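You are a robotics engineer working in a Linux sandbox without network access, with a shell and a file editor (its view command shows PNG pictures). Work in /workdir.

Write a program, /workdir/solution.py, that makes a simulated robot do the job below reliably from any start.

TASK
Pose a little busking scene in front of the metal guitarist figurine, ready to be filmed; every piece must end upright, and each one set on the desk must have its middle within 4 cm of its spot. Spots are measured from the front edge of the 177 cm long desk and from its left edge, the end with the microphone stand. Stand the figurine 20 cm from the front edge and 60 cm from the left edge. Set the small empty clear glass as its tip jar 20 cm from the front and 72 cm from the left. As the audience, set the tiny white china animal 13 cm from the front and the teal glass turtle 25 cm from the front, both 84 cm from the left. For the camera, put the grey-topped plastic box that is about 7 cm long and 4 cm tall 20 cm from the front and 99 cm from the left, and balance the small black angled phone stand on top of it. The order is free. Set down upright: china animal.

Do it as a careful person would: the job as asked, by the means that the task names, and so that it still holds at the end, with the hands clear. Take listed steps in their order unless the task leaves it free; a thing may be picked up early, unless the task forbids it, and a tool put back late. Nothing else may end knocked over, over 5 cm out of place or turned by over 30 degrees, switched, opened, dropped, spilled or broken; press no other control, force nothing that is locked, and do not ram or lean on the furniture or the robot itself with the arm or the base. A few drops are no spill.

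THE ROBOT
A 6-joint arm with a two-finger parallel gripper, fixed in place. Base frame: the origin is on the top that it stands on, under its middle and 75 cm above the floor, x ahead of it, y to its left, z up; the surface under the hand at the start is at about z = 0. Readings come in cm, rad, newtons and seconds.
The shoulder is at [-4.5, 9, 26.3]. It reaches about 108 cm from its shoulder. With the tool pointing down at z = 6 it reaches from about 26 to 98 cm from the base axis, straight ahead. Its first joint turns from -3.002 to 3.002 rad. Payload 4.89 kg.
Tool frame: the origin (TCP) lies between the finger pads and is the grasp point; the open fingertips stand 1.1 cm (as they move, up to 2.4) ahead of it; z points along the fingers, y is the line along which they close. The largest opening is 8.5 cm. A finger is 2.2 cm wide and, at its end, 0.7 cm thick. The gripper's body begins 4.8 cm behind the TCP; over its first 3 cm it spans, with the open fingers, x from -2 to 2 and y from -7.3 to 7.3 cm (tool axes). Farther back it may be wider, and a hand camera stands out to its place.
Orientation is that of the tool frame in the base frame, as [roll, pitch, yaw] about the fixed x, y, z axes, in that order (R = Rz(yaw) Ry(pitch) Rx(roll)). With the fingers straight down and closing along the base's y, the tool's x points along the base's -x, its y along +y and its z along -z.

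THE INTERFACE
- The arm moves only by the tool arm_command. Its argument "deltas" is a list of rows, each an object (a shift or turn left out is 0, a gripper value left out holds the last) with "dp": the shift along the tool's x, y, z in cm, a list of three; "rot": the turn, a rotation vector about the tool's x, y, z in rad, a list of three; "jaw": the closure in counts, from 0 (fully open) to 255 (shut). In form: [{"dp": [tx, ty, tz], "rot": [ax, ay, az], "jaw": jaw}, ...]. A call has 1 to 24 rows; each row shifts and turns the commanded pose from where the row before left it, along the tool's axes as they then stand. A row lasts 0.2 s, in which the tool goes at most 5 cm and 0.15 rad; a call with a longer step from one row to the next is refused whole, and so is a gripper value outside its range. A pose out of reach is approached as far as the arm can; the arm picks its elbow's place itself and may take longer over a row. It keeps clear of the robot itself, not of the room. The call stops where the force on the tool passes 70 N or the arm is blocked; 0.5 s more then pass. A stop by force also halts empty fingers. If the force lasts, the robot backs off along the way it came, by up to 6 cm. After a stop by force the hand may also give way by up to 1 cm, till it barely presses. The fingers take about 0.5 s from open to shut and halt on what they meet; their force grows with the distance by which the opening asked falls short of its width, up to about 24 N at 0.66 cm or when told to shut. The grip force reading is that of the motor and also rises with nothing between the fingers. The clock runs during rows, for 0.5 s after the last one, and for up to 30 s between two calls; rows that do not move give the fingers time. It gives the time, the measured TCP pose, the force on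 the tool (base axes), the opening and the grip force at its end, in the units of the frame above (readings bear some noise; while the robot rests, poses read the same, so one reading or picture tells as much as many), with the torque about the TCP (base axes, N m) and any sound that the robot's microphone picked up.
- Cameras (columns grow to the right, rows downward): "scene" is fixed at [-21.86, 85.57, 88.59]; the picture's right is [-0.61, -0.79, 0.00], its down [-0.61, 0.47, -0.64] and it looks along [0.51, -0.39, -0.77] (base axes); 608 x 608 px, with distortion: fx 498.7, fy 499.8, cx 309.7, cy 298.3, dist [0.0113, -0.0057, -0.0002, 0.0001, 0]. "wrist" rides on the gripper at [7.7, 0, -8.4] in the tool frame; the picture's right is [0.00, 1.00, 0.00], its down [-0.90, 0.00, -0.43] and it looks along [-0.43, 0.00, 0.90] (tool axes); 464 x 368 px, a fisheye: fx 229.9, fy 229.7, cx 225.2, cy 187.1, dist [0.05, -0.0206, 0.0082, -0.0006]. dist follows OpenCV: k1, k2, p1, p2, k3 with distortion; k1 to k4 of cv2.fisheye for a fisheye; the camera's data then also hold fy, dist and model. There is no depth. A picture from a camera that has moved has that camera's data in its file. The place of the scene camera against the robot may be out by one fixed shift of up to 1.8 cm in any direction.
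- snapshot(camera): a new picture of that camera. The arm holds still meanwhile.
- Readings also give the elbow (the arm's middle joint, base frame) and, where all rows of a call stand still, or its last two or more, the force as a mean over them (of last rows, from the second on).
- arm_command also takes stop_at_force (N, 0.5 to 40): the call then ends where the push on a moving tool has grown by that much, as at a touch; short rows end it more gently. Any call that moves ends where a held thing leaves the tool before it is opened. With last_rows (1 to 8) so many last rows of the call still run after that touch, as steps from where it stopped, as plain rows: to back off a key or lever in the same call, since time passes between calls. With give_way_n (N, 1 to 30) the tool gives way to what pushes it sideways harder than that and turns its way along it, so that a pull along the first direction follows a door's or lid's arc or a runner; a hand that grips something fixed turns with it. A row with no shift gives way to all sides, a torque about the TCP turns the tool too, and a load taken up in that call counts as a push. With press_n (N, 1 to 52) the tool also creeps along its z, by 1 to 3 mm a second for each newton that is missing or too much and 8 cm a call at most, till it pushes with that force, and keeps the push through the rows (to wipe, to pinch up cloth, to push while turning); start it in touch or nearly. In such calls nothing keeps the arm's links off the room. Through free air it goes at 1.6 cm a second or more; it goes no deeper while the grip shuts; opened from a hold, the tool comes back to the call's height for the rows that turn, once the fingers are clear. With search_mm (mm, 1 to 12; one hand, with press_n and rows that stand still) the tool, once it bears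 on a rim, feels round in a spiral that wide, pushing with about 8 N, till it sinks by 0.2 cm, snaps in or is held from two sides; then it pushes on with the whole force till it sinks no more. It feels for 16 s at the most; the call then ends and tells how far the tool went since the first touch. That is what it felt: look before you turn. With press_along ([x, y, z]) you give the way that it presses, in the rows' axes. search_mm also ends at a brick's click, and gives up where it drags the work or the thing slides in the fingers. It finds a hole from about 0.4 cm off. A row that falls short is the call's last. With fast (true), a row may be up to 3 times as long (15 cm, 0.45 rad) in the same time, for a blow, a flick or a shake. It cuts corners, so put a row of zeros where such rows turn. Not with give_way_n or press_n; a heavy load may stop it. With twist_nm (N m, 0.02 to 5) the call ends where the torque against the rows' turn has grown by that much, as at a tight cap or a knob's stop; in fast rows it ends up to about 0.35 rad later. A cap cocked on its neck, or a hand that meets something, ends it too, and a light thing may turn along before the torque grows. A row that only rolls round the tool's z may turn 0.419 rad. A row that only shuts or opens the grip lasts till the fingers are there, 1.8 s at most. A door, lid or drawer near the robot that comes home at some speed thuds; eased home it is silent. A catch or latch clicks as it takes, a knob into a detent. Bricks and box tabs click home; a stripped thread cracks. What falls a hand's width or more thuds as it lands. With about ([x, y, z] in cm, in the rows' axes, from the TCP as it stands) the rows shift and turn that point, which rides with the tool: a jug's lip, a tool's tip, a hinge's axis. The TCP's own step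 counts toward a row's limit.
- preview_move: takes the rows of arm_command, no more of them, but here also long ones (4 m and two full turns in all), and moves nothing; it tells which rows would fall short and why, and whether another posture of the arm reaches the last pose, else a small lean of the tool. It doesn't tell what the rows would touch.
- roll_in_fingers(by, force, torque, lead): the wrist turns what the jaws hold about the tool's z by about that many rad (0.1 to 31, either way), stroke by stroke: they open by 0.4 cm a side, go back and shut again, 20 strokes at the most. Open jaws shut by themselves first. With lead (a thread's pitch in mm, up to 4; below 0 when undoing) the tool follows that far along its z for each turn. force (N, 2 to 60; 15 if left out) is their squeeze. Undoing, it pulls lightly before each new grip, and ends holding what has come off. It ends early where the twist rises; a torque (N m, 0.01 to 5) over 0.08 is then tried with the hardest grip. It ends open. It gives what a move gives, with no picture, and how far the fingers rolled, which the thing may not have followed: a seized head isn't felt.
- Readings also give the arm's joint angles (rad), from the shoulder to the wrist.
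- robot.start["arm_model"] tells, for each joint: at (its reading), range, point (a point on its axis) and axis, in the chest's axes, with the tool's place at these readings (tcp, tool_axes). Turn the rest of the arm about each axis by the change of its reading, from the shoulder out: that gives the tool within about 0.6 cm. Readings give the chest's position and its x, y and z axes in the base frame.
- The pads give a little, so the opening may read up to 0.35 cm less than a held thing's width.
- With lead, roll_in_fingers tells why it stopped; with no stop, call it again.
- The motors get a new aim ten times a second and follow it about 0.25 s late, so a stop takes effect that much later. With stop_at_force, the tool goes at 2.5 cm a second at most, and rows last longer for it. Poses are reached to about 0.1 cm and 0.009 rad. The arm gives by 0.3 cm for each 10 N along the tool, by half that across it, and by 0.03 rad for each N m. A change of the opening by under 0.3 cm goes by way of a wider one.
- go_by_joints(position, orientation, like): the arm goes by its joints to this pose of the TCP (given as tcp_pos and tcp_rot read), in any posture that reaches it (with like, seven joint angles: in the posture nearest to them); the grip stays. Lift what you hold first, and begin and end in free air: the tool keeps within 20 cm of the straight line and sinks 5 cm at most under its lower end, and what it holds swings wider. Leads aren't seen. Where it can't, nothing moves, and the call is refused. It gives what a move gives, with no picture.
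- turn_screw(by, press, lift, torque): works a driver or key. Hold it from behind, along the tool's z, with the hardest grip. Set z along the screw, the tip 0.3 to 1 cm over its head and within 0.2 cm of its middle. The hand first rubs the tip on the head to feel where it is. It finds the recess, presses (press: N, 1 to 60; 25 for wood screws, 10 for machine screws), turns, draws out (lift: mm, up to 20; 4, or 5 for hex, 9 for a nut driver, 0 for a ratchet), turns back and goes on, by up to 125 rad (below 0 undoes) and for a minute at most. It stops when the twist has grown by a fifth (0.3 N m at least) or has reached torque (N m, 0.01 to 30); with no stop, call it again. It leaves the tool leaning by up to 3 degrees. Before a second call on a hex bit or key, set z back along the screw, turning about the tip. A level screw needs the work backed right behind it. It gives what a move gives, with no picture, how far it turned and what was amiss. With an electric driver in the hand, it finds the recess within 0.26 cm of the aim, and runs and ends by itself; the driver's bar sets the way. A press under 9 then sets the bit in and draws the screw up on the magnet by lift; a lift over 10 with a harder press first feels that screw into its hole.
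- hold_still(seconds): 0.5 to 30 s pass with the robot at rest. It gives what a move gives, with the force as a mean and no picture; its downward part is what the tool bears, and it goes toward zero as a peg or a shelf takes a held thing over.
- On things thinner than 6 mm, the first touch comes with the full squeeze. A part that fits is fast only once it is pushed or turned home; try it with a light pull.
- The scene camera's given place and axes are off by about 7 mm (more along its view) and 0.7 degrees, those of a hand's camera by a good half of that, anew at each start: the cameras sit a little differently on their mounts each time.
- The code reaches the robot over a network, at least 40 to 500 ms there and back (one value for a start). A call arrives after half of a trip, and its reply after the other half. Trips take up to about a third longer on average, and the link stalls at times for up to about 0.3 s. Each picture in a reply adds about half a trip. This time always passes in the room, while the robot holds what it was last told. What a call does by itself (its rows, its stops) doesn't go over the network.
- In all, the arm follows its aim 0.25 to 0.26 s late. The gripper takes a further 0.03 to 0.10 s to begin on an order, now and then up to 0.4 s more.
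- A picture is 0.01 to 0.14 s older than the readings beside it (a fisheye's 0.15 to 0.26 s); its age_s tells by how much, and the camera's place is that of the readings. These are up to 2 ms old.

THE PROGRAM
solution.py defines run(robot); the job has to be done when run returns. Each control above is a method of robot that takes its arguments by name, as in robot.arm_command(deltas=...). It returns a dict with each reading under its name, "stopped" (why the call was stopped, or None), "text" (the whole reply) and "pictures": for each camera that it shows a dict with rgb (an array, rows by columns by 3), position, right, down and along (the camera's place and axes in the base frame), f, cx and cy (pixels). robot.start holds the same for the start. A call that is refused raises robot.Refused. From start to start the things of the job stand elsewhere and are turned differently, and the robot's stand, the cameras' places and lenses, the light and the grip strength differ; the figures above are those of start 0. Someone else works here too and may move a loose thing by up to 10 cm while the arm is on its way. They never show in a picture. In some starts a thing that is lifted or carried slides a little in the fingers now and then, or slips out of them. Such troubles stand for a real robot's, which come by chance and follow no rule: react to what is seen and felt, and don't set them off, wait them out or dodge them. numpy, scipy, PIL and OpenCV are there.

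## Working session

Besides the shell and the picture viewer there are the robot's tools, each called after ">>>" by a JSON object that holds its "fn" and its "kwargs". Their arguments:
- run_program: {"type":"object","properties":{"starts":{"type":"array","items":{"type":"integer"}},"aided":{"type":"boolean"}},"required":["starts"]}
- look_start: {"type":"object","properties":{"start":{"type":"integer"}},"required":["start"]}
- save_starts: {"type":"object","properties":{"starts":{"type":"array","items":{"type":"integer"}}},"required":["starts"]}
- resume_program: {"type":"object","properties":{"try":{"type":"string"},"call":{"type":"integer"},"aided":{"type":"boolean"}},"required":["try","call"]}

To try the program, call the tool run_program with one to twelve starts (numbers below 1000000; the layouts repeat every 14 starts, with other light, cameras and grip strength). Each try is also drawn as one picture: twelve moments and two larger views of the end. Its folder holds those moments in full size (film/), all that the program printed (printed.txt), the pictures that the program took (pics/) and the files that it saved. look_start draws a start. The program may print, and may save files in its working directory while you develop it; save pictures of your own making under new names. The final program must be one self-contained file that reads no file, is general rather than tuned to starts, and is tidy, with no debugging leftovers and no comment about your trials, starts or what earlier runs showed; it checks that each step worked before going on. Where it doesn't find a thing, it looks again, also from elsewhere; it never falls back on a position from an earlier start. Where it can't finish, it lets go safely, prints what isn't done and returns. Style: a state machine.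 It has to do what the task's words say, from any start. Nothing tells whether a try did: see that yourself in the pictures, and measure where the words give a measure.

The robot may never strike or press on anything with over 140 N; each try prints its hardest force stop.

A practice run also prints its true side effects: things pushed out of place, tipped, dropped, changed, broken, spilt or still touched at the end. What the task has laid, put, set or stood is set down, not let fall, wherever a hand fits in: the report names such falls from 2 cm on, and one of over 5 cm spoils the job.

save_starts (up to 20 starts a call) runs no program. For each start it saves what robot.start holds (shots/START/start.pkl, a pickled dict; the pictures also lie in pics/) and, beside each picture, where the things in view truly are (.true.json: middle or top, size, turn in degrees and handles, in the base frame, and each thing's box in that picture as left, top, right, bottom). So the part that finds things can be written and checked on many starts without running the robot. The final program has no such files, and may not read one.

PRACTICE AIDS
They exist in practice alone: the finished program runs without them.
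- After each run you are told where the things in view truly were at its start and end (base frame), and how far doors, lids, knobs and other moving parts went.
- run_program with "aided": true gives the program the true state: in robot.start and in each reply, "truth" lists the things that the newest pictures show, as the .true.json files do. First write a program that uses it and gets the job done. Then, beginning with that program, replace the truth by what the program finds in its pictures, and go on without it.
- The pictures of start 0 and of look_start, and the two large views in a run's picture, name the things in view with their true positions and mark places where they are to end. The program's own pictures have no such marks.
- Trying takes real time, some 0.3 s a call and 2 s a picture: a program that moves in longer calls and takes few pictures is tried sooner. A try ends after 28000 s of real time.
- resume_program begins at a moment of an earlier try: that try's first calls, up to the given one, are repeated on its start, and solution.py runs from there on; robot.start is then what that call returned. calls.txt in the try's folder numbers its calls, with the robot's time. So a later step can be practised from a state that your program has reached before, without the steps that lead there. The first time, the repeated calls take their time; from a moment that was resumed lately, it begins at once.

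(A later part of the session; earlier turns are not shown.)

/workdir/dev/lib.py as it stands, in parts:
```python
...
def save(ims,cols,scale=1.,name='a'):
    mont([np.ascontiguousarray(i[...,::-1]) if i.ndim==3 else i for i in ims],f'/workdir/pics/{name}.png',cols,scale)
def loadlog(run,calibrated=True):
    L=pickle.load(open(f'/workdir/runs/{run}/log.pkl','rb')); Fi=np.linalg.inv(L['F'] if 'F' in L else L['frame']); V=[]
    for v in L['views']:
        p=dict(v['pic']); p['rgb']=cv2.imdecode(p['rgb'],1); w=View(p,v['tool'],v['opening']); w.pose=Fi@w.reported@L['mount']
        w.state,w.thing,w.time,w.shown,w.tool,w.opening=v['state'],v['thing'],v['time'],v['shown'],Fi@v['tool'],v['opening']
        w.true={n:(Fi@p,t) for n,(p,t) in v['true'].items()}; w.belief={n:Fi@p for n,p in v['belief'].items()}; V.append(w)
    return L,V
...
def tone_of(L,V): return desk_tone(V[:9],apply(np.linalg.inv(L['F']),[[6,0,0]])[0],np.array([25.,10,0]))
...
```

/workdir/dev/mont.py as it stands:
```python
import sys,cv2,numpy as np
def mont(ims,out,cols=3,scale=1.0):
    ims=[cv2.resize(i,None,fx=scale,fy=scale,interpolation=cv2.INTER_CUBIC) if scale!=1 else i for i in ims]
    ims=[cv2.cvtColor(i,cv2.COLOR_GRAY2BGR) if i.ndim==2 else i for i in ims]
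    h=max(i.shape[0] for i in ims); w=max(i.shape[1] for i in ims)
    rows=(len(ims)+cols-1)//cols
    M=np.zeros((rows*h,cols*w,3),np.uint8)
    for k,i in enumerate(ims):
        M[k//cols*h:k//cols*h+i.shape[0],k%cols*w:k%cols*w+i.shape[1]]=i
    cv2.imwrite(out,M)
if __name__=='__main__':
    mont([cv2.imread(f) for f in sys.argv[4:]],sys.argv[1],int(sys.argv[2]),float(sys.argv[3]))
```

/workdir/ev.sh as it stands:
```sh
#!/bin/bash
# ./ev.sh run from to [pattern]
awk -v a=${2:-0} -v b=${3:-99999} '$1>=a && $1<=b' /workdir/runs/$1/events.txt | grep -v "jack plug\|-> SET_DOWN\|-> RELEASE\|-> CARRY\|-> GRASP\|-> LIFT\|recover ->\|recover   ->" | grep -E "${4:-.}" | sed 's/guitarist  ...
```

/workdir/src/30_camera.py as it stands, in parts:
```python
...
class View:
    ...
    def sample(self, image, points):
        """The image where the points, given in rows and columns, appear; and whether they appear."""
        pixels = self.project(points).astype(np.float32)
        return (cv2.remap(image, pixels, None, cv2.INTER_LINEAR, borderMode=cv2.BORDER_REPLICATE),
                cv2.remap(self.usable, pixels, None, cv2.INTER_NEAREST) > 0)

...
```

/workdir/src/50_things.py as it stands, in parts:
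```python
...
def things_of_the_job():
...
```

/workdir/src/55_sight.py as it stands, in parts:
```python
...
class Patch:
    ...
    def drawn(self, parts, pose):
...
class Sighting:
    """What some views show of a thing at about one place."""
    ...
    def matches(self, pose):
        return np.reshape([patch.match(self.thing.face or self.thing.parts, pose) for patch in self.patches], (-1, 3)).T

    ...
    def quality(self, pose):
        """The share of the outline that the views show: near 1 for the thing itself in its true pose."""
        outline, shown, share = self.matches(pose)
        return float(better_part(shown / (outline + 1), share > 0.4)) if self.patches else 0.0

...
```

```bash
cd /workdir
cd dev && cat > q9.py <<'EOF'
from lib import *
ims=[]
for r in ('015_start17','015_start14'):
    L,V=loadlog(r); tone=tone_of(L,V); T={t.name:t for t in things_of_the_job()}
    for v in V:
        if v.state=='approach' and v.thing in('china animal',):
            t=T[v.thing]; t.pose=v.belief[t.name]; S=Sighting(t,[v],t.centre,tone,[]); p=S.patches[0]; off=(np.dstack(np.meshgrid(range(96),range(96)))-48)*p.cell
            ims+=[v.sample(v.rgb,t.centre+off@p.axes.T[:2])[0],np.dstack([p.alike*255,p.alike*255*p.seen,p.drawn(t.parts,t.pose)*200]).astype(np.uint8)]; print(S.quality(t.pose),S.matches(t.pose).T)
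    del V
save(ims,8,2)
EOF
python3 q9.py
```

```text
0.1967234459848352 [[203.88  40.3    0.93]]
0.508771955821836 [[215.24 110.02   0.92]]
-0.15759356652831874 [[207.29 -32.83   0.93]]
0.7911107398550962 [[238.11 189.17   0.93]]
```

View /workdir/pics/a.png

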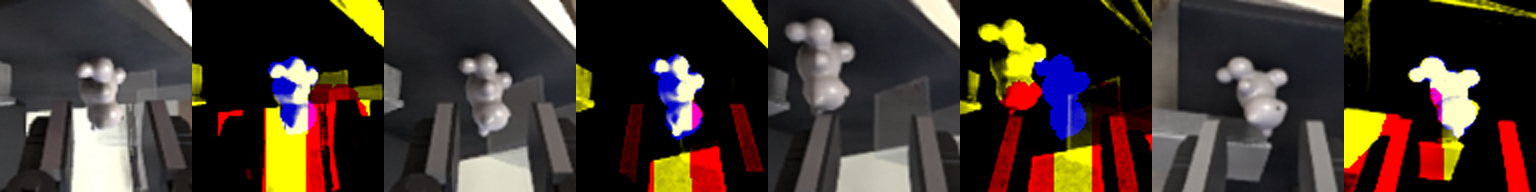

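```bash
cd /workdir && wc -l src/*.py dev/*.py && cat build.sh ev.sh
```

```text
    21 src/00_head.py
    73 src/10_geometry.py
   172 src/20_arm.py
    98 src/30_camera.py
    57 src/40_stereo.py
    42 src/45_desk.py
   191 src/50_things.py
   137 src/55_sight.py
   136 src/70_plan.py
   148 src/80_scene.py
   353 src/90_job.py
    23 dev/aid.py
    55 dev/base.py
    48 dev/cam.py
    17 dev/ex1.py
    24 dev/ex2.py
    26 dev/ex3.py
    21 dev/ex4.py
    44 dev/lib.py
    87 dev/log.py
    12 dev/mont.py
     8 dev/p1.py
    17 dev/p2.py
    12 dev/p3.py
    18 dev/p4.py
    14 dev/p5.py
    32 dev/p6.py
   156 dev/proto.py
    13 dev/q1.py
    14 dev/q2.py
    42 dev/q3.py
    12 dev/q4.py
    15 dev/q5.py
    19 dev/q6.py
    10 dev/q7.py
    13 dev/q8.py
    10 dev/q9.py
     9 dev/s1.py
    23 dev/s2.py
     9 dev/s3.py
    15 dev/s4.py
    16 dev/s5.py
    15 dev/s6.py
     9 dev/t1.py
    23 dev/t2.py
     9 dev/t3.py
    36 dev/t4.py
    22 dev/t5.py
    17 dev/t6.py
    23 dev/t7.py
    11 dev/x1.py
  2427 total
#!/bin/bash
# ./build.sh [dev files...]  -> solution.py
cd /workdir; cat src/*.py > solution.py; for f in "$@"; do cat dev/$f.py >> solution.py; done; python3 -m py_compile solution.py && wc -l solution.py
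#!/bin/bash
# ./ev.sh run from to [pattern]
awk -v a=${2:-0} -v b=${3:-99999} '$1>=a && $1<=b' /workdir/runs/$1/events.txt | grep -v "jack plug\|-> SET_DOWN\|-> RELEASE\|-> CARRY\|-> GRASP\|-> LIFT\|recover ->\|recover   ->" | grep -E "${4:-.}" | sed 's/guitarist //; s/china //; s/phone //; s/  */ /g; s/stopped in row/row/; s/the force on the tool changed by as much as was ask[ed]*/touch/; s/\[ /[/g; s/ \]/]/g' | cut -c1-170
```

```bash
cd /workdir && cat src/00_head.py src/10_geometry.py src/20_arm.py src/30_camera.py
```

```text
from copy import copy
from dataclasses import dataclass
from enum import Enum, auto
from functools import cached_property, lru_cache
from itertools import combinations, product

import cv2
import numpy as np
from scipy import ndimage
from scipy.optimize import least_squares
from scipy.spatial import ConvexHull, cKDTree
from scipy.spatial.transform import Rotation, Slerp

DESK_LENGTH = 177.0
CAMERA_PLACE = np.array([7.7, 0.0, -8.4])       # in the tool frame
BEST_SIGHT = np.array([-0.15, 0.0, 0.989])      # the part of the picture above the fingers, in the tool frame
OPEN_AIR = np.array([85.0, 25.0, 40.0])         # well above the scene that is to be built
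STANDOFF = 8.0                                  # the hand's last straight run toward a thing
LIFT = 1.6                                      # things are carried this low
SURE = 0.42                                     # the share of a thing's outline that must show in the pictures

# ---------------------------------------------------------------- geometry

X, Y, Z = np.eye(3)


def unit(v):
    v = np.asarray(v, float)
    return v / np.linalg.norm(v, axis=-1, keepdims=True)


def dot(a, b):
    return np.sum(a * b, axis=-1)


def ramp(x, zero, one):
    return np.clip((x - zero) / (one - zero), 0, 1)


def shift(v):
    """Poses are 4x4 matrices; this one only shifts."""
    v = np.asarray(v, float)
    pose = np.tile(np.eye(4), v.shape[:-1] + (1, 1))
    pose[..., :3, 3] = v
    return pose


def turn(axis, degrees):
    vec = np.radians(np.asarray(degrees, float))[..., None] * np.asarray(axis, float)
    pose = np.tile(np.eye(4), vec.shape[:-1] + (1, 1))
    pose[..., :3, :3] = Rotation.from_rotvec(vec.reshape(-1, 3)).as_matrix().reshape(vec.shape[:-1] + (3, 3))
    return pose


def place(pose):
    return pose[..., :3, 3]


def apply(pose, points):
    """Points (n, 3) moved by one pose or by each of many."""
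    return np.asarray(points, float) @ np.swapaxes(pose[..., :3, :3], -1, -2) + place(pose)[..., None, :]


def heading_of(v):
    return np.degrees(np.arctan2(v[..., 1], v[..., 0]))


def toward(heading):
    return turn(Z, heading)[..., :3, 0]


def tool_pose(position, heading, lean=0.0):
    """Fingers down, their tips leant toward the heading; the camera is on the side away from the heading."""
    return shift(position) @ turn(Z, heading) @ turn(Y, 180.0 - np.asarray(lean, float))


def spread(a, b, step):
    """Evenly spaced points from a to b, at most a step apart."""
    a, b = np.asarray(a, float), np.asarray(b, float)
    return np.linspace(a, b, int(np.ceil(np.linalg.norm(b - a) / step)) + 1)


def lattice(*axes):
    return np.stack(np.meshgrid(*axes, indexing="ij"), -1).reshape(-1, len(axes)).astype(float)


def thinned(points, cell):
    """One mean point for each occupied cell."""
    if len(points) == 0:
        return points
    _, index, count = np.unique(np.floor(points / cell), axis=0, return_inverse=True, return_counts=True)
    return np.stack([np.bincount(index.ravel(), column) for column in points.T], 1) / count[:, None]


# ---------------------------------------------------------------- the arm

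FULL_OPENING = 8.5
LINK_RADIUS = 6.0


class Trouble(Exception):
    """A step did not work out; the state machine decides what follows."""


def tip_ahead(opening):
    """How far the fingertips stand ahead of the TCP: the fingers swing on 5.7 cm links."""
    return np.sqrt(5.7 ** 2 - (opening / 2 - 0.55) ** 2) - 3.24


@lru_cache(maxsize=None)
def hand_balls(opening):
    """The hand as balls (x, y, z, radius) in the tool frame."""
    half, tip, shut = opening / 2, tip_ahead(opening), 1 - opening / FULL_OPENING
    bend = (6.3 - shut, -8.6 + 2 * shut)
    side = [(x, half + y, tip, 0.0) for x in (-1.1, 1.1) for y in (0.0, 0.7)]
    for start, end, across, radius in (
            ((half + 0.5, tip - 0.5), (half + 0.5, tip - 3.7), (-0.6, 0.0, 0.6), 0.5),
            ((half + 0.9, tip - 4.4), (half + 2.1, tip - 4.9), (-0.5, 0.5), 0.95),
            ((half + 2.1, tip - 4.9), bend, (-0.5, 0.5), 0.95),
            (bend, (3.2, -10.0), (0.0,), 1.2),
            ((half + 0.5, tip - 4.6), (1.3, -8.3), (-1.3, 1.3), 0.7)):
        side += [(x, y, z, radius) for y, z in spread(start, end, 1.6 * radius) for x in across]
    side += [(0, 1.2, -6.3, 1.5), (0, 2.2, -8.8, 1.9), (-4.3, 1.0, -9.7, 1.3), (-4.3, 1.0, -11.7, 1.3)]
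    side += [(2.8 * np.cos(a), 2.8 * np.sin(a), -11.2, 1.0) for a in np.radians([18, 54, 90, 126, 162])]
    middle = [(0, 0, z, 3.95) for z in (-13, -15.5, -18, -20.5)] + [(8.0, 0, -10.2, 2.0), (5.2, 0, -11.7, 1.0)]
    return np.vstack([side, np.array(side) * [1, -1, 1, 1], middle])


class Arm:
    """Moves the tool. Poses are given in the work frame, which becomes the desk's once that is known."""

    def __init__(self, robot):
        self.robot = robot
        self.reading = robot.start
        self.frame = np.eye(4)
        self.aim = self.pose
        model = robot.start["arm_model"]
        point, axis = np.array(model["point"]), np.array(model["axis"])
        self.pivot = np.array(robot.start["chest position"]) + point[0]
        self.upper = np.linalg.norm(np.cross(point[3] - point[1], axis[1]))
        self.fore = np.linalg.norm(np.cross(point[4] - point[3], axis[1]))
        self.side = (point[5] - point[0]) @ axis[1]
        self.wrist = (point[5] - point[6]) @ axis[5]
        self.hand = (np.array(model["tcp"]) - point[5]) @ axis[6]
        self.limits = np.delete(np.array(model["range"]), 2, axis=0)

    def adopt_frame(self, frame):
        """Work from now on in a frame that is given in the present one."""
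        self.frame = self.frame @ frame
        self.aim = np.linalg.inv(frame) @ self.aim

    @property
    def pose(self):
        pose = shift(self.reading["tcp_pos"])
        pose[:3, :3] = Rotation.from_euler("xyz", self.reading["tcp_rot"]).as_matrix()
        return np.linalg.inv(self.frame) @ pose

    @property
    def base(self):
        return apply(np.linalg.inv(self.frame), [self.pivot * [1, 1, 0]])[0]

    @property
    def opening(self):
        return self.reading["opening"]

    def posture(self, poses):
        """Joint angles, whether they are allowed, and points along the wrist and forearm, with the elbow up."""
        poses = self.frame @ poses
        x, z = poses[..., :3, 0], poses[..., :3, 2]
        centre = place(poses) - self.hand * z - self.pivot
        radius = np.hypot(centre[..., 0], centre[..., 1])
        swing = np.arctan2(centre[..., 1], centre[..., 0]) - np.arcsin(np.minimum(self.side / radius, 1))
        out = toward(np.degrees(swing))
        left = np.cross(Z, out)
        link = unit(np.cross(z, left))
        knuckle = centre - self.wrist * link
        ahead, up = dot(knuckle, out), knuckle[..., 2]
        cosine = (ahead ** 2 + up ** 2 - self.upper ** 2 - self.fore ** 2) / (2 * self.upper * self.fore)
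        bend = np.arccos(np.clip(cosine, -1, 1))
        lift = np.arctan2(ahead, up) - np.arctan2(self.fore * np.sin(bend), self.upper + self.fore * np.cos(bend))
        angles = np.stack([swing, lift, bend, lift + bend + np.arctan2(link[..., 2], dot(link, out)),
                           np.arccos(np.clip(dot(z, left), -1, 1)),
                           np.arctan2(dot(np.cross(x, link), z), -dot(link, x))], -1)
        allowed = np.all((angles > self.limits[:, 0] + 0.08) & (angles < self.limits[:, 1] - 0.08), -1)
        allowed &= (lift > -0.27) & (bend > 0.3) & (bend < 2.75) & (np.sin(angles[..., 4]) > 0.3) & (radius > 24)
        elbow = self.upper * (np.sin(lift)[..., None] * out + np.cos(lift)[..., None] * Z)
        inner = knuckle - self.side * left
        joints = np.stack([centre, knuckle, (knuckle + inner) / 2, inner, 0.8 * inner + 0.2 * elbow,
                           0.6 * inner + 0.4 * elbow], -2) + self.pivot
        return angles, allowed, apply(np.linalg.inv(self.frame), joints.reshape(-1, 3)).reshape(joints.shape)

    def can_follow(self, poses):
        angles, allowed, _ = self.posture(poses)
        return bool(np.all(allowed[1:]) and np.all(np.abs(np.diff(angles, axis=0)) < 1.0))

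    def line(self, start, end, step=1.0):
        """Poses along a straight line. The tool turns about the vertical whichever way its last joint allows."""
        x, y, z, w = Rotation.from_matrix(end[:3, :3] @ start[:3, :3].T).as_quat(canonical=True)
        short = np.degrees(2 * np.arctan2(z, w))
        rest = Rotation.from_matrix((turn(Z, -short) @ end)[:3, :3] @ start[:3, :3].T).as_rotvec(degrees=True)
        way = place(end) - place(start)
        for spin in (short, short - np.copysign(360, short)):
            length = max(np.linalg.norm(way), (abs(spin) + np.linalg.norm(rest)) / 2.0, 1e-6)
            part = np.linspace(0, 1, int(np.ceil(length / step)) + 1)
            poses = turn(Z, spin * part) @ turn(rest, part) @ start
            poses[:, :3, 3] = place(start) + part[:, None] * way
            if self.can_follow(poses):
                return poses
        return None

    def send(self, rows, **options):
        """Runs rows of steps and returns whether they were cut short."""
        for first in range(0, len(rows), 24):
            try:
                self.reading = self.robot.arm_command(deltas=rows[first:first + 24], **options)
            except self.robot.Refused as refusal:
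                self.aim = self.pose
                raise Trouble(f"a move was refused: {refusal}")
            if self.reading["stopped"] or any(key.startswith("out of reach") for key in self.reading):
                self.aim = self.pose
                return True
        return False

    def rows_through(self, poses):
        steps = np.linalg.inv(np.concatenate([self.aim[None], poses[:-1]])) @ poses
        return [{"dp": place(step).tolist(), "rot": Rotation.from_matrix(step[:3, :3]).as_rotvec().tolist()}
                for step in steps]

    def approves(self, legs):
        """Whether the robot itself finds that it can follow these legs without meeting its own body."""
        poses, corners = np.concatenate(legs), np.cumsum([len(leg) for leg in legs]) - 1
        between = np.linspace(0, len(poses) - 1, max(25 - len(corners), 2)).astype(int)[1:]
        try:
            answer = self.robot.preview_move(deltas=self.rows_through(poses[np.union1d(corners, between)])[:24])
        except self.robot.Refused:
            return False
        return "would fall short" not in answer

    def follow(self, poses, speed, **options):
        """Follows closely spaced poses at up to `speed` cm a row, starting and ending gently."""
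        steps = np.linalg.inv(poses[:-1]) @ poses[1:]
        turned = Rotation.from_matrix(steps[:, :3, :3]).magnitude()
        run = np.r_[0, np.cumsum(np.maximum(np.linalg.norm(place(steps), axis=1), turned * 32) + 1e-9)]
        paces = np.minimum(speed, 0.5 * 1.7 ** np.arange(400.0).clip(0, 10))
        count = next(n for n in range(1, 400) if np.minimum(paces[:n], paces[:n][::-1]).sum() >= run[-1] or n == 399)
        marks = np.cumsum(np.minimum(paces[:count], paces[:count][::-1]))
        marks = np.minimum(marks * run[-1] / marks[-1], run[-1])
        stops = shift(np.stack([np.interp(marks, run, column) for column in place(poses).T], 1))
        stops[:, :3, :3] = Slerp(run, Rotation.from_matrix(poses[:, :3, :3]))(marks).as_matrix()
        rows, self.aim = self.rows_through(stops), poses[-1]
        return self.send(rows + [{}, {}], **options)

    def slide(self, way, speed, **options):
        """Shifts the tool without turning it."""
        return self.follow(np.stack([self.aim, shift(way) @ self.aim]), speed, **options)

    def hold_still(self, seconds):
        self.reading = self.robot.hold_still(seconds=seconds)

    def set_opening(self, opening, step=FULL_OPENING):
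        """Moves the fingers, by about `step` a row."""
        widths = np.linspace(self.opening, opening, max(int(abs(opening - self.opening) / step), 1) + 1)[1:]
        self.send([{"jaw": float(np.interp(width, [0, 2.53, 5.2, FULL_OPENING], [255, 180, 100, 0]))}
                   for width in widths])


# ---------------------------------------------------------------- the wrist camera


def tones_of(rgb):
    """Brightness, redness and blueness as logarithms, so that light and shade leave the last two alone."""
    red, green, blue = np.moveaxis(np.log(np.float32(rgb) + 12), -1, 0)
    return np.stack([(red + 2 * green + blue) / 4, red - green, blue - green], -1)


class View:
    """One picture of the wrist camera. Its pose has the picture's right, down and along as its axes."""

    def __init__(self, picture, tool, opening):
        self.rgb = np.ascontiguousarray(picture["rgb"], np.uint8)
        self.tones = tones_of(self.rgb)
        self.focal = np.array([picture["f"], picture["fy"]])
        self.centre = np.array([picture["cx"], picture["cy"]])
        self.bending = np.r_[np.array(picture["dist"])[::-1], 1.0]
        self.reported = shift(picture["position"])
        axes = np.array([picture["right"], picture["down"], picture["along"]]).T
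        self.reported[:3, :3] = Rotation.from_matrix(axes).as_matrix()
        self.pose = self.reported
        self.usable = self.unblocked(tool, opening)

    def project(self, points):
        local = (points - place(self.pose)) @ self.pose[:3, :3]
        aside = np.hypot(local[..., 0], local[..., 1]) + 1e-9
        angle = np.minimum(np.arctan2(aside, local[..., 2]), 1.5)
        scale = angle * np.polyval(self.bending, angle * angle) / aside
        return local[..., :2] * scale[..., None] * self.focal + self.centre

    def rays(self, pixels):
        flat = (pixels - self.centre) / self.focal
        angle = radius = np.hypot(flat[..., :1], flat[..., 1:]) + 1e-9
        for _ in range(8):
            angle = radius / np.polyval(self.bending, angle * angle)
        return np.concatenate([flat / radius * np.sin(angle), np.cos(angle)], -1) @ self.pose[:3, :3].T

    def unblocked(self, tool, opening):
        """1 where the picture shows the room, 0 where it shows the hand or the rim of the lens."""
        mask = np.zeros(self.rgb.shape[:2], np.uint8)
        cv2.circle(mask, self.centre.astype(int).tolist(), int(1.1 * self.focal[0]), 1, -1)
        balls = hand_balls(round(min(max(opening, 0.0), FULL_OPENING), 1))
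        balls = balls[balls[:, 2] > -10]
        centres = apply(tool, balls[:, :3])
        sizes = (balls[:, 3] + 0.3) / np.linalg.norm(centres - place(self.pose), axis=1) * self.focal[0] + 4
        for pixel, size in zip(self.project(centres), sizes):
            cv2.circle(mask, pixel.astype(int).tolist(), int(size), 0, -1)
        lower = mask[len(mask) // 2:]
        lower[:] = np.minimum.accumulate(lower, axis=0)
        lower[-len(lower) // 3:] = 0
        return mask

    def sample(self, image, points):
        """The image where the points, given in rows and columns, appear; and whether they appear."""
        pixels = self.project(points).astype(np.float32)
        return (cv2.remap(image, pixels, None, cv2.INTER_LINEAR, borderMode=cv2.BORDER_REPLICATE),
                cv2.remap(self.usable, pixels, None, cv2.INTER_NEAREST) > 0)

    def without(self, things):
        """This view with the things painted out, so that stereo maps only what is round them."""
        view, mask = copy(self), np.zeros_like(self.usable)
        for thing in things:
            for part in thing.parts:
                cv2.fillConvexPoly(mask, cv2.convexHull(np.int32(self.project(apply(thing.pose, part)))), 1)
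        mask = cv2.dilate(mask, cv2.getStructuringElement(cv2.MORPH_ELLIPSE, (9, 9))) & self.usable
        view.rgb, view.usable = cv2.inpaint(self.rgb, mask, 3, cv2.INPAINT_TELEA), self.usable - mask
        return view


def mount_error(views):
    """How the camera sits on its mount: the one correction that makes rays to the same features meet."""
    finder, matcher, features, matches = cv2.SIFT_create(1200, contrastThreshold=0.02), cv2.BFMatcher(), [], []
    for view in views:
        keys, marks = finder.detectAndCompute(cv2.cvtColor(view.rgb, cv2.COLOR_RGB2GRAY), view.usable)
        if len(keys) > 10:
            rays = view.rays(np.array([key.pt for key in keys]) - 0.25) @ view.pose[:3, :3]
            features.append((view.reported, rays, marks))
    for (i, (pose_a, rays_a, marks_a)), (j, (pose_b, rays_b, marks_b)) in combinations(enumerate(features), 2):
        if 4 < np.linalg.norm(place(pose_a) - place(pose_b)) < 50:
            matches += [(i, j, *rays_a[best.queryIdx], *rays_b[best.trainIdx])
                        for best, second in matcher.knnMatch(marks_a, marks_b, k=2)
                        if best.distance < 0.75 * second.distance]
    poses, matches = np.array([feature[0] for feature in features]), np.array(matches).reshape(-1, 8)

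    def correction(x):
        return shift(x[:3]) @ turn(x[3:], 1.0)

    def misses(x):
        a, b = (poses @ correction(x))[matches[:, :2].T.astype(int)]
        ray_a, ray_b = dot(a[:, :3, :3], matches[:, None, 2:5]), dot(b[:, :3, :3], matches[:, None, 5:])
        across_a, across_b = np.cross(ray_a, place(a) - place(b)), np.cross(ray_b, place(a) - place(b))
        return views[0].focal[0] * dot(across_a, ray_b) / np.sqrt(dot(across_a, across_a) + dot(across_b, across_b))

    matches = matches[np.abs(misses(np.zeros(6))) < 8]
    return correction(least_squares(lambda x: np.r_[misses(x), x], np.zeros(6), loss="cauchy", f_scale=0.4).x)
```

```bash
cd /workdir && cat src/40_stereo.py src/45_desk.py src/50_things.py
```

```text
# ---------------------------------------------------------------- surfaces by stereo


class StereoPair:
    """Distances from two views, both redrawn so that each row is a plane through the two cameras."""

    PER_RADIAN, COLUMNS, ROWS = 240.0, 540, 420

    def __init__(self, first, second, nearest):
        way = place(second.pose) - place(first.pose)
        base, ahead = np.linalg.norm(way), sum(view.pose[:3, :3] @ [0, -0.2, 1] for view in (first, second))
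        down = unit(np.cross(ahead, way))
        self.eye, self.axes = place(first.pose), np.array([unit(way), down, np.cross(unit(way), down)]).T
        reach = 16 * int(self.PER_RADIAN * base / nearest / 16 + 1)
        along, around = np.meshgrid((np.arange(-reach, self.COLUMNS) - self.COLUMNS / 2) / self.PER_RADIAN,
                                    (np.arange(self.ROWS) - self.ROWS / 2) / self.PER_RADIAN)
        rays = np.dstack([np.sin(along), np.cos(along) * np.sin(around), np.cos(along) * np.cos(around)]) @ self.axes.T
        (left, seen_left), (right, seen_right) = [view.sample(view.rgb, place(view.pose) + rays)
                                                  for view in (first, second)]
        matcher = cv2.StereoSGBM_create(0, reach, 3, P1=200, P2=1600, disp12MaxDiff=1, uniquenessRatio=12,
                                        speckleWindowSize=40, speckleRange=1, mode=cv2.STEREO_SGBM_MODE_HH4)
        offset = matcher.compute(left, right) / 16.0
        partner = (np.arange(offset.shape[1]) - offset).astype(int).clip(0, offset.shape[1] - 1)
        good = (offset > 8) & seen_left & np.take_along_axis(seen_right, partner, 1)
        parallax = np.maximum(offset, 1) / self.PER_RADIAN
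        distance = np.where(good, base * np.cos(along - parallax) / np.sin(parallax), np.nan)
        self.distance = distance[:, reach:].astype(np.float32)
        self.points = (self.eye + rays * distance[..., None])[distance < 4 * nearest].astype(np.float32)

    def gaps(self, points):
        """How far behind each point this pair sees a surface; nan where it sees none."""
        x, y, z = ((points - self.eye) @ self.axes).T
        column = np.rint(np.arctan2(x, np.hypot(y, z)) * self.PER_RADIAN + self.COLUMNS / 2).astype(int)
        row = np.rint(np.arctan2(y, z) * self.PER_RADIAN + self.ROWS / 2).astype(int)
        inside = (column >= 0) & (column < self.COLUMNS) & (row >= 0) & (row < self.ROWS)
        return np.where(inside, self.distance[row * inside, column * inside] - np.sqrt(x * x + y * y + z * z), np.nan)


def scanned_surfaces(views, nearest, cell, wanted):
    """The wanted points of surfaces on which several pairs of the views agree."""
    pairs = [StereoPair(a, b, nearest) for a, b in combinations(views, 2)
             if 0.35 < np.linalg.norm(place(a.pose) - place(b.pose)) / nearest < 1.3
             and a.pose[:3, 2] @ b.pose[:3, 2] > 0.5]
    points = np.vstack([np.empty((0, 3))] + [thinned(pair.points[wanted(pair.points)], cell) for pair in pairs])
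    points = thinned(points, cell)
    for _ in range(3):
        agree, through, pull = np.zeros(len(points)), np.zeros(len(points)), np.zeros_like(points)
        for pair in pairs:
            gaps = pair.gaps(points)
            near = np.abs(gaps) < 2 * cell
            pull[near] += gaps[near, None] * unit(points[near] - pair.eye)
            agree += near
            through += gaps > 2 * cell
        points = (points + pull / np.maximum(agree, 1)[:, None])[(agree >= 3) & (agree > through)]
    return thinned(points, cell)


# ---------------------------------------------------------------- the desk's edges


def desk_picture(views, low, high, cell):
    """Points of the desk's plane, their tones as most views see them, and whether any view does."""
    xs, ys = np.arange(low[0], high[0], cell), np.arange(low[1], high[1], cell)
    ground = lattice(xs, ys, [0]).reshape(len(xs), len(ys), 3)
    tones, seen = map(np.array, zip(*[view.sample(view.tones, ground) for view in views]))
    seen &= [np.linalg.norm(ground - place(view.pose), axis=-1) < 2.2 * place(view.pose)[2] for view in views]
    layers = np.ma.masked_array(tones, np.repeat(~seen[..., None], 3, -1))
    return ground, np.ma.median(layers, axis=0).filled(0), seen.any(0)


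def desk_tone(views, base, under_hand):
    """The desk's usual tone, taken from the strip between the robot's stand and the hand."""
    out = unit(under_hand - base)
    along, across = lattice(spread([22], [np.linalg.norm(under_hand - base) + 4], 0.5)[:, 0], range(-4, 5)).T
    strip = (base + np.outer(along, out) + np.outer(across, np.cross(Z, out)))[None]
    return np.median(np.vstack([tones[seen] for tones, seen in (view.sample(view.tones, strip) for view in views)]), 0)


def longest_edge(views, tone, low, high, headings, origin, reach, cell=0.4):
    """The longest straight line, within reach of an origin, at which the desk's colour ends.

    Gives its outward normal, its distance from the origin and its length."""
    ground, tones, seen = desk_picture(views, low, high, cell)
    strange = np.linalg.norm(cv2.GaussianBlur(tones, None, 0.4 / cell)[..., 1:] - tone[1:], axis=-1)
    strange = cv2.GaussianBlur(ramp(strange, 0.04, 0.1), None, 0.4 / cell)
    slopes = np.stack(np.gradient(strange, cell), -1)
    edgy = ndimage.minimum_filter(seen, int(3 / cell)) & (np.linalg.norm(slopes, axis=-1) > 0.02)
    slopes, points = slopes[edgy], ground[edgy] - origin
    best, count = (X, 0.0, 0.0), int(reach[1] / cell * 4)
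    for normal in toward(headings):
        bins = np.rint(points @ normal / cell * 4).astype(int)
        near = (bins >= reach[0] / cell * 4) & (bins < count)
        sums = np.bincount(bins[near], slopes[near] @ normal[:2], count).astype(float)
        lengths = ndimage.gaussian_filter1d(sums, 1.6 / cell) * 5.6 * cell
        if lengths.max() > best[2]:
            best = (normal, np.argmax(lengths) * cell / 4, lengths.max())
    return best


# ---------------------------------------------------------------- the things


def egg(centre, radii, lowest=-90):
    """Corners on an ellipsoid, from the given latitude up."""
    angles = np.radians(lattice(np.arange(0, 360, 24), np.linspace(lowest, 90, 8)))
    ring = np.cos(angles[:, 1])
    sphere = np.c_[ring * np.cos(angles[:, 0]), ring * np.sin(angles[:, 0]), np.sin(angles[:, 1])]
    return np.unique(sphere.round(6), axis=0) * radii + centre


def block(low, high):
    return lattice(*zip(low, high))


def rod(start, end, radius):
    return np.vstack([point + radius * np.vstack([np.eye(3), -np.eye(3)]) for point in (start, end)])


def hoop(radius, z):
    return radius * toward(np.arange(0, 360, 15)) + z * Z


def coolness(tones):
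    return tones[..., 2] - tones[..., 1]


def looks_metal(beside, _):
    return np.maximum(ramp(coolness(beside), 0.05, 0.14), ramp(beside[..., 0], -0.15, -0.45))


def looks_clear(beside, _):
    return ramp(coolness(beside), 0.015, 0.075) * ramp(np.abs(beside[..., 0]), 0.5, 0.25)


def looks_grey(beside, overall):
    return ramp(coolness(beside), 0.07, 0.17) * ramp(beside[..., 0], -0.2, 0.2) * ramp(overall[..., 1], -0.3, -0.22)


def looks_black(beside, overall):
    return ramp(beside[..., 0], -0.3, -0.7) * ramp(overall[..., 1], 0.3, 0.1)


def looks_teal(_, overall):
    return ramp(overall[..., 1], -0.15, -0.27) * ramp(np.abs(overall[..., 2] - 0.1), 0.3, 0.15)


def looks_white(_, overall):
    return (ramp(overall[..., 0], -0.5, 0.0) * ramp(coolness(overall), 0.07, 0.14)
            * ramp(overall[..., 1], -0.28, -0.2))


@dataclass(eq=False)
class Thing:
    """A thing of the job. Its frame has z up when it stands, with the origin in the face that it stands on."""
    name: str
    spot: tuple                 # cm from the desk's left and front edge
    parts: list                 # the corners of its convex parts
    look: object                # how much tones are its own, from how they differ from the desk beside and overall
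    blobs: list                 # heights and radii of the patches of its colour, as seen from above
    pinches: list               # points that go between the pads
    closings: tuple             # headings along which the fingers may close
    width: float                # between the pads
    opening: float              # on the way in
    depths: tuple               # how far the fingertips may pass the pinch
    squeeze: float = 1.0        # by how much the fingers are asked to close further than the width
    middle: tuple = (0, 0, 0)
    face: list = None           # the parts that have its colour, where not all do
    symmetry: int = 360         # the turn after which it looks the same
    shelved: bool = False       # whether it may also be on the shelf
    pose: np.ndarray = None     # None while it is not known where the thing is
    last_pose: np.ndarray = None
    tries: int = 0
    studied: bool = False

    @cached_property
    def corners(self):
        return np.vstack(self.parts)

    @cached_property
    def points(self):
        shares = lattice(range(19), range(19))
        shares = np.c_[shares, 18 - shares.sum(1)][shares.sum(1) <= 18] / 18
        return thinned(np.vstack([(shares @ part[ConvexHull(part).simplices]).reshape(-1, 3)
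                                  for part in self.parts]), 0.4)

    @cached_property
    def height(self):
        return self.corners[:, 2].max()

    @cached_property
    def heart(self):
        return self.points.mean(0)

    @cached_property
    def radius(self):
        return np.linalg.norm(self.corners - self.heart, axis=1).max()

    @cached_property
    def rests(self):
        """The turns that lay it on one of the sides on which it can rest."""
        tilt, spin = lattice(range(30, 181, 5), range(0, 360, 5)).T
        turns = turn(Y, tilt) @ turn(Z, spin)
        ups = turns[:, 2, :3]
        heights = ((self.heart - self.corners) @ ups.T).max(0)
        rests = []
        for index in np.argsort(heights):
            near = ups @ ups[index] > np.cos(np.radians(20))
            if heights[index] <= heights[near].min() and not near[rests].any() and ups[index, 2] < 0.8:
                rests.append(index)
        return turns[rests]

    def grasps(self):
        """Tool poses that hold the thing as it now stands or lies, and the costs of how little of the pads they use."""
        closings, depths = (self.closings, self.depths) if self.upright else (range(0, 180, 6), (0.3, *self.depths))
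        pinch, closing, flip, lean, depth, aside = lattice(
            range(len(self.pinches)), closings, (90, 270), range(-60, 61, 5 if self.tight else 15),
            depths, (-0.5, -0.25, 0, 0.25, 0.5) if self.width < 2 else (0,)).T
        tip, heading = tip_ahead(self.width), heading_of(self.pose[:3, 1]) - 90 + closing + flip
        poses = tool_pose(apply(self.pose, self.pinches)[pinch.astype(int)], heading, lean)
        poses = poses @ shift(np.c_[aside, 0 * aside, depth - tip])
        x, y, z = np.moveaxis(apply(np.linalg.inv(poses), self.surface), -1, 0)
        between = (np.abs(x) < 1.1) & (z < tip)
        sides = np.array([np.where(between, side * y, -9).max(1) for side in (1, -1)])
        misfit = np.abs(sides - self.width / 2).max(0) * (not self.upright)
        costs = 0.3 * pinch + 3 * (max(depths) - depth) + 3 * aside ** 2 + 10 * misfit
        return poses[misfit < 0.25], costs[misfit < 0.25]

    @property
    def tight(self):
        return self.opening - self.width < 1.6

    @property
    def upright(self):
        return self.pose is not None and self.pose[2, 2] > 0.95

    @property
    def surface(self):
        return apply(self.pose, self.points)

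    @property
    def support(self):
        """The height of what it rests on."""
        return apply(self.pose, self.corners)[:, 2].min()

    @property
    def centre(self):
        return apply(self.pose, [np.add(self.middle, self.height / 2 * Z)])[0]


def things_of_the_job():
    any_way = range(0, 180, 15)
    box = Thing(
        "box", (99, 20), look=looks_grey, blobs=[(4.1, 2.9)], symmetry=180,
        parts=[block((-3.3, -2.4, 0), (3.3, 2.4, 4.1))], face=[block((-3.3, -2.4, 3.9), (3.3, 2.4, 4.1))],
        pinches=[(0, 0, 2.6)], closings=(90,), width=4.8, opening=7.0, depths=(1.0, 1.6))
    stand = Thing(
        "phone stand", (99, 20), look=looks_black, blobs=[(1.5, 2.3)],
        parts=[block((-2.2, -2, 0), (2.3, 2, 0.4)), block((2.0, -2, 0), (2.3, 2, 1.45)),
               np.vstack([block((0.4, -2, 0.4), (0.7, 2, 0.4)), block((-1.8, -2, 6.5), (-1.5, 2, 6.5))]),
               np.vstack([block((-2.2, -1.4, 0.4), (0.4, 1.4, 0.4)), block((-1.1, -1.4, 4.7), (-1, 1.4, 4.7))])],
        pinches=[(-0.6, 0, 3.8)], closings=(90,), width=4.0, opening=6.2, depths=(1.2, 1.9))
    figurine = Thing(
        "guitarist figurine", (60, 20), middle=(0.7, -0.3, 0), look=looks_metal, blobs=[(0.3, 2.8), (16.3, 1.4)],
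        parts=[block((-3.2, -2.2, 0), (3.1, 2.1, 0.3)), egg((0.2, -0.1, 16.1), 1.05),
               egg((0.2, -0.1, 16.9), (1.4, 1.4, 0.8), 0), rod((0.5, -0.3, 15.3), (1.4, 0, 8.2), 0.45),
               rod((0.9, 0.1, 8.7), (1.1, 0.4, 0.5), 0.4), rod((1.9, 0.1, 8.7), (-1.9, 0.1, 1.0), 0.25),
               rod((0.1, 0.1, 14.1), (-2.2, -0.6, 12.3), 0.25), rod((-2.4, -0.9, 11.8), (-2.3, -1.4, 9.6), 0.25),
               rod((1.2, 0, 14.4), (5, -0.6, 12.3), 0.35), rod((-1.4, -1.1, 7.7), (6.2, -1.3, 14.2), 0.25),
               rod((-3.8, -1.0, 7.6), (0.8, -1.6, 8.4), 0.25), rod((-1.25, -0.8, 4.2), (0.4, -1.3, 9.2), 0.6)],
        pinches=[(0.2, -0.1, 16.8)], closings=any_way, width=2.8, opening=5.5, depths=(2.3,))
    glass = Thing(
        "glass", (72, 20), look=looks_clear, blobs=[(1.8, 2.2)], symmetry=15,
        parts=[np.vstack([hoop(1.8, 0), hoop(2.4, 3.6)])],
        pinches=[(0, 0, 3.2)], closings=any_way, width=4.75, opening=7.0, depths=(1.5, 2.2))
    turtle = Thing(
        "turtle", (84, 25), middle=(0.6, 0, 0), look=looks_teal, blobs=[(2.0, 4.0)], shelved=True,
        parts=[egg((0, 0, 0.6), (4.9, 3.5, 4.6), 0), egg((5.85, 0, 1.9), (1.4, 0.8, 0.9))]
        + [egg((x, y, 0.6), (0.8, 0.7, 0.6)) for x in (-3.6, 3.6) for y in (-3.25, 3.25)],
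        pinches=[(x, 0, 0.9) for x in (0, 0.4, 0.8)], closings=(90,), width=7.05, opening=FULL_OPENING,
        depths=(0.0, 0.15, 0.3, 0.45, 0.6), squeeze=2.4)
    animal = Thing(
        "china animal", (84, 13), look=looks_white, blobs=[(1.2, 1.0)], shelved=True,
        parts=[egg((-0.66, -0.12, 2.08), 0.71), egg((-0.38, 0.05, 0.88), (0.74, 0.74, 0.85)),
               egg((-1.05, -0.44, 0.39), 0.39), egg((0.52, -0.44, 0.49), 0.49), egg((1.03, 0.02, 0.57), 0.3),
               egg((0.3, -0.4, 1.27), 0.28), egg((-0.88, 0.26, 2.58), 0.25), egg((-0.22, -0.53, 1.98), 0.26)],
        pinches=[(-0.56, -0.05, 1.9)], closings=range(0, 180, 6), width=1.5, opening=2.5, depths=(0.5, 0.75, 1.0),
        squeeze=0.45)
    return [box, stand, figurine, glass, turtle, animal]
```

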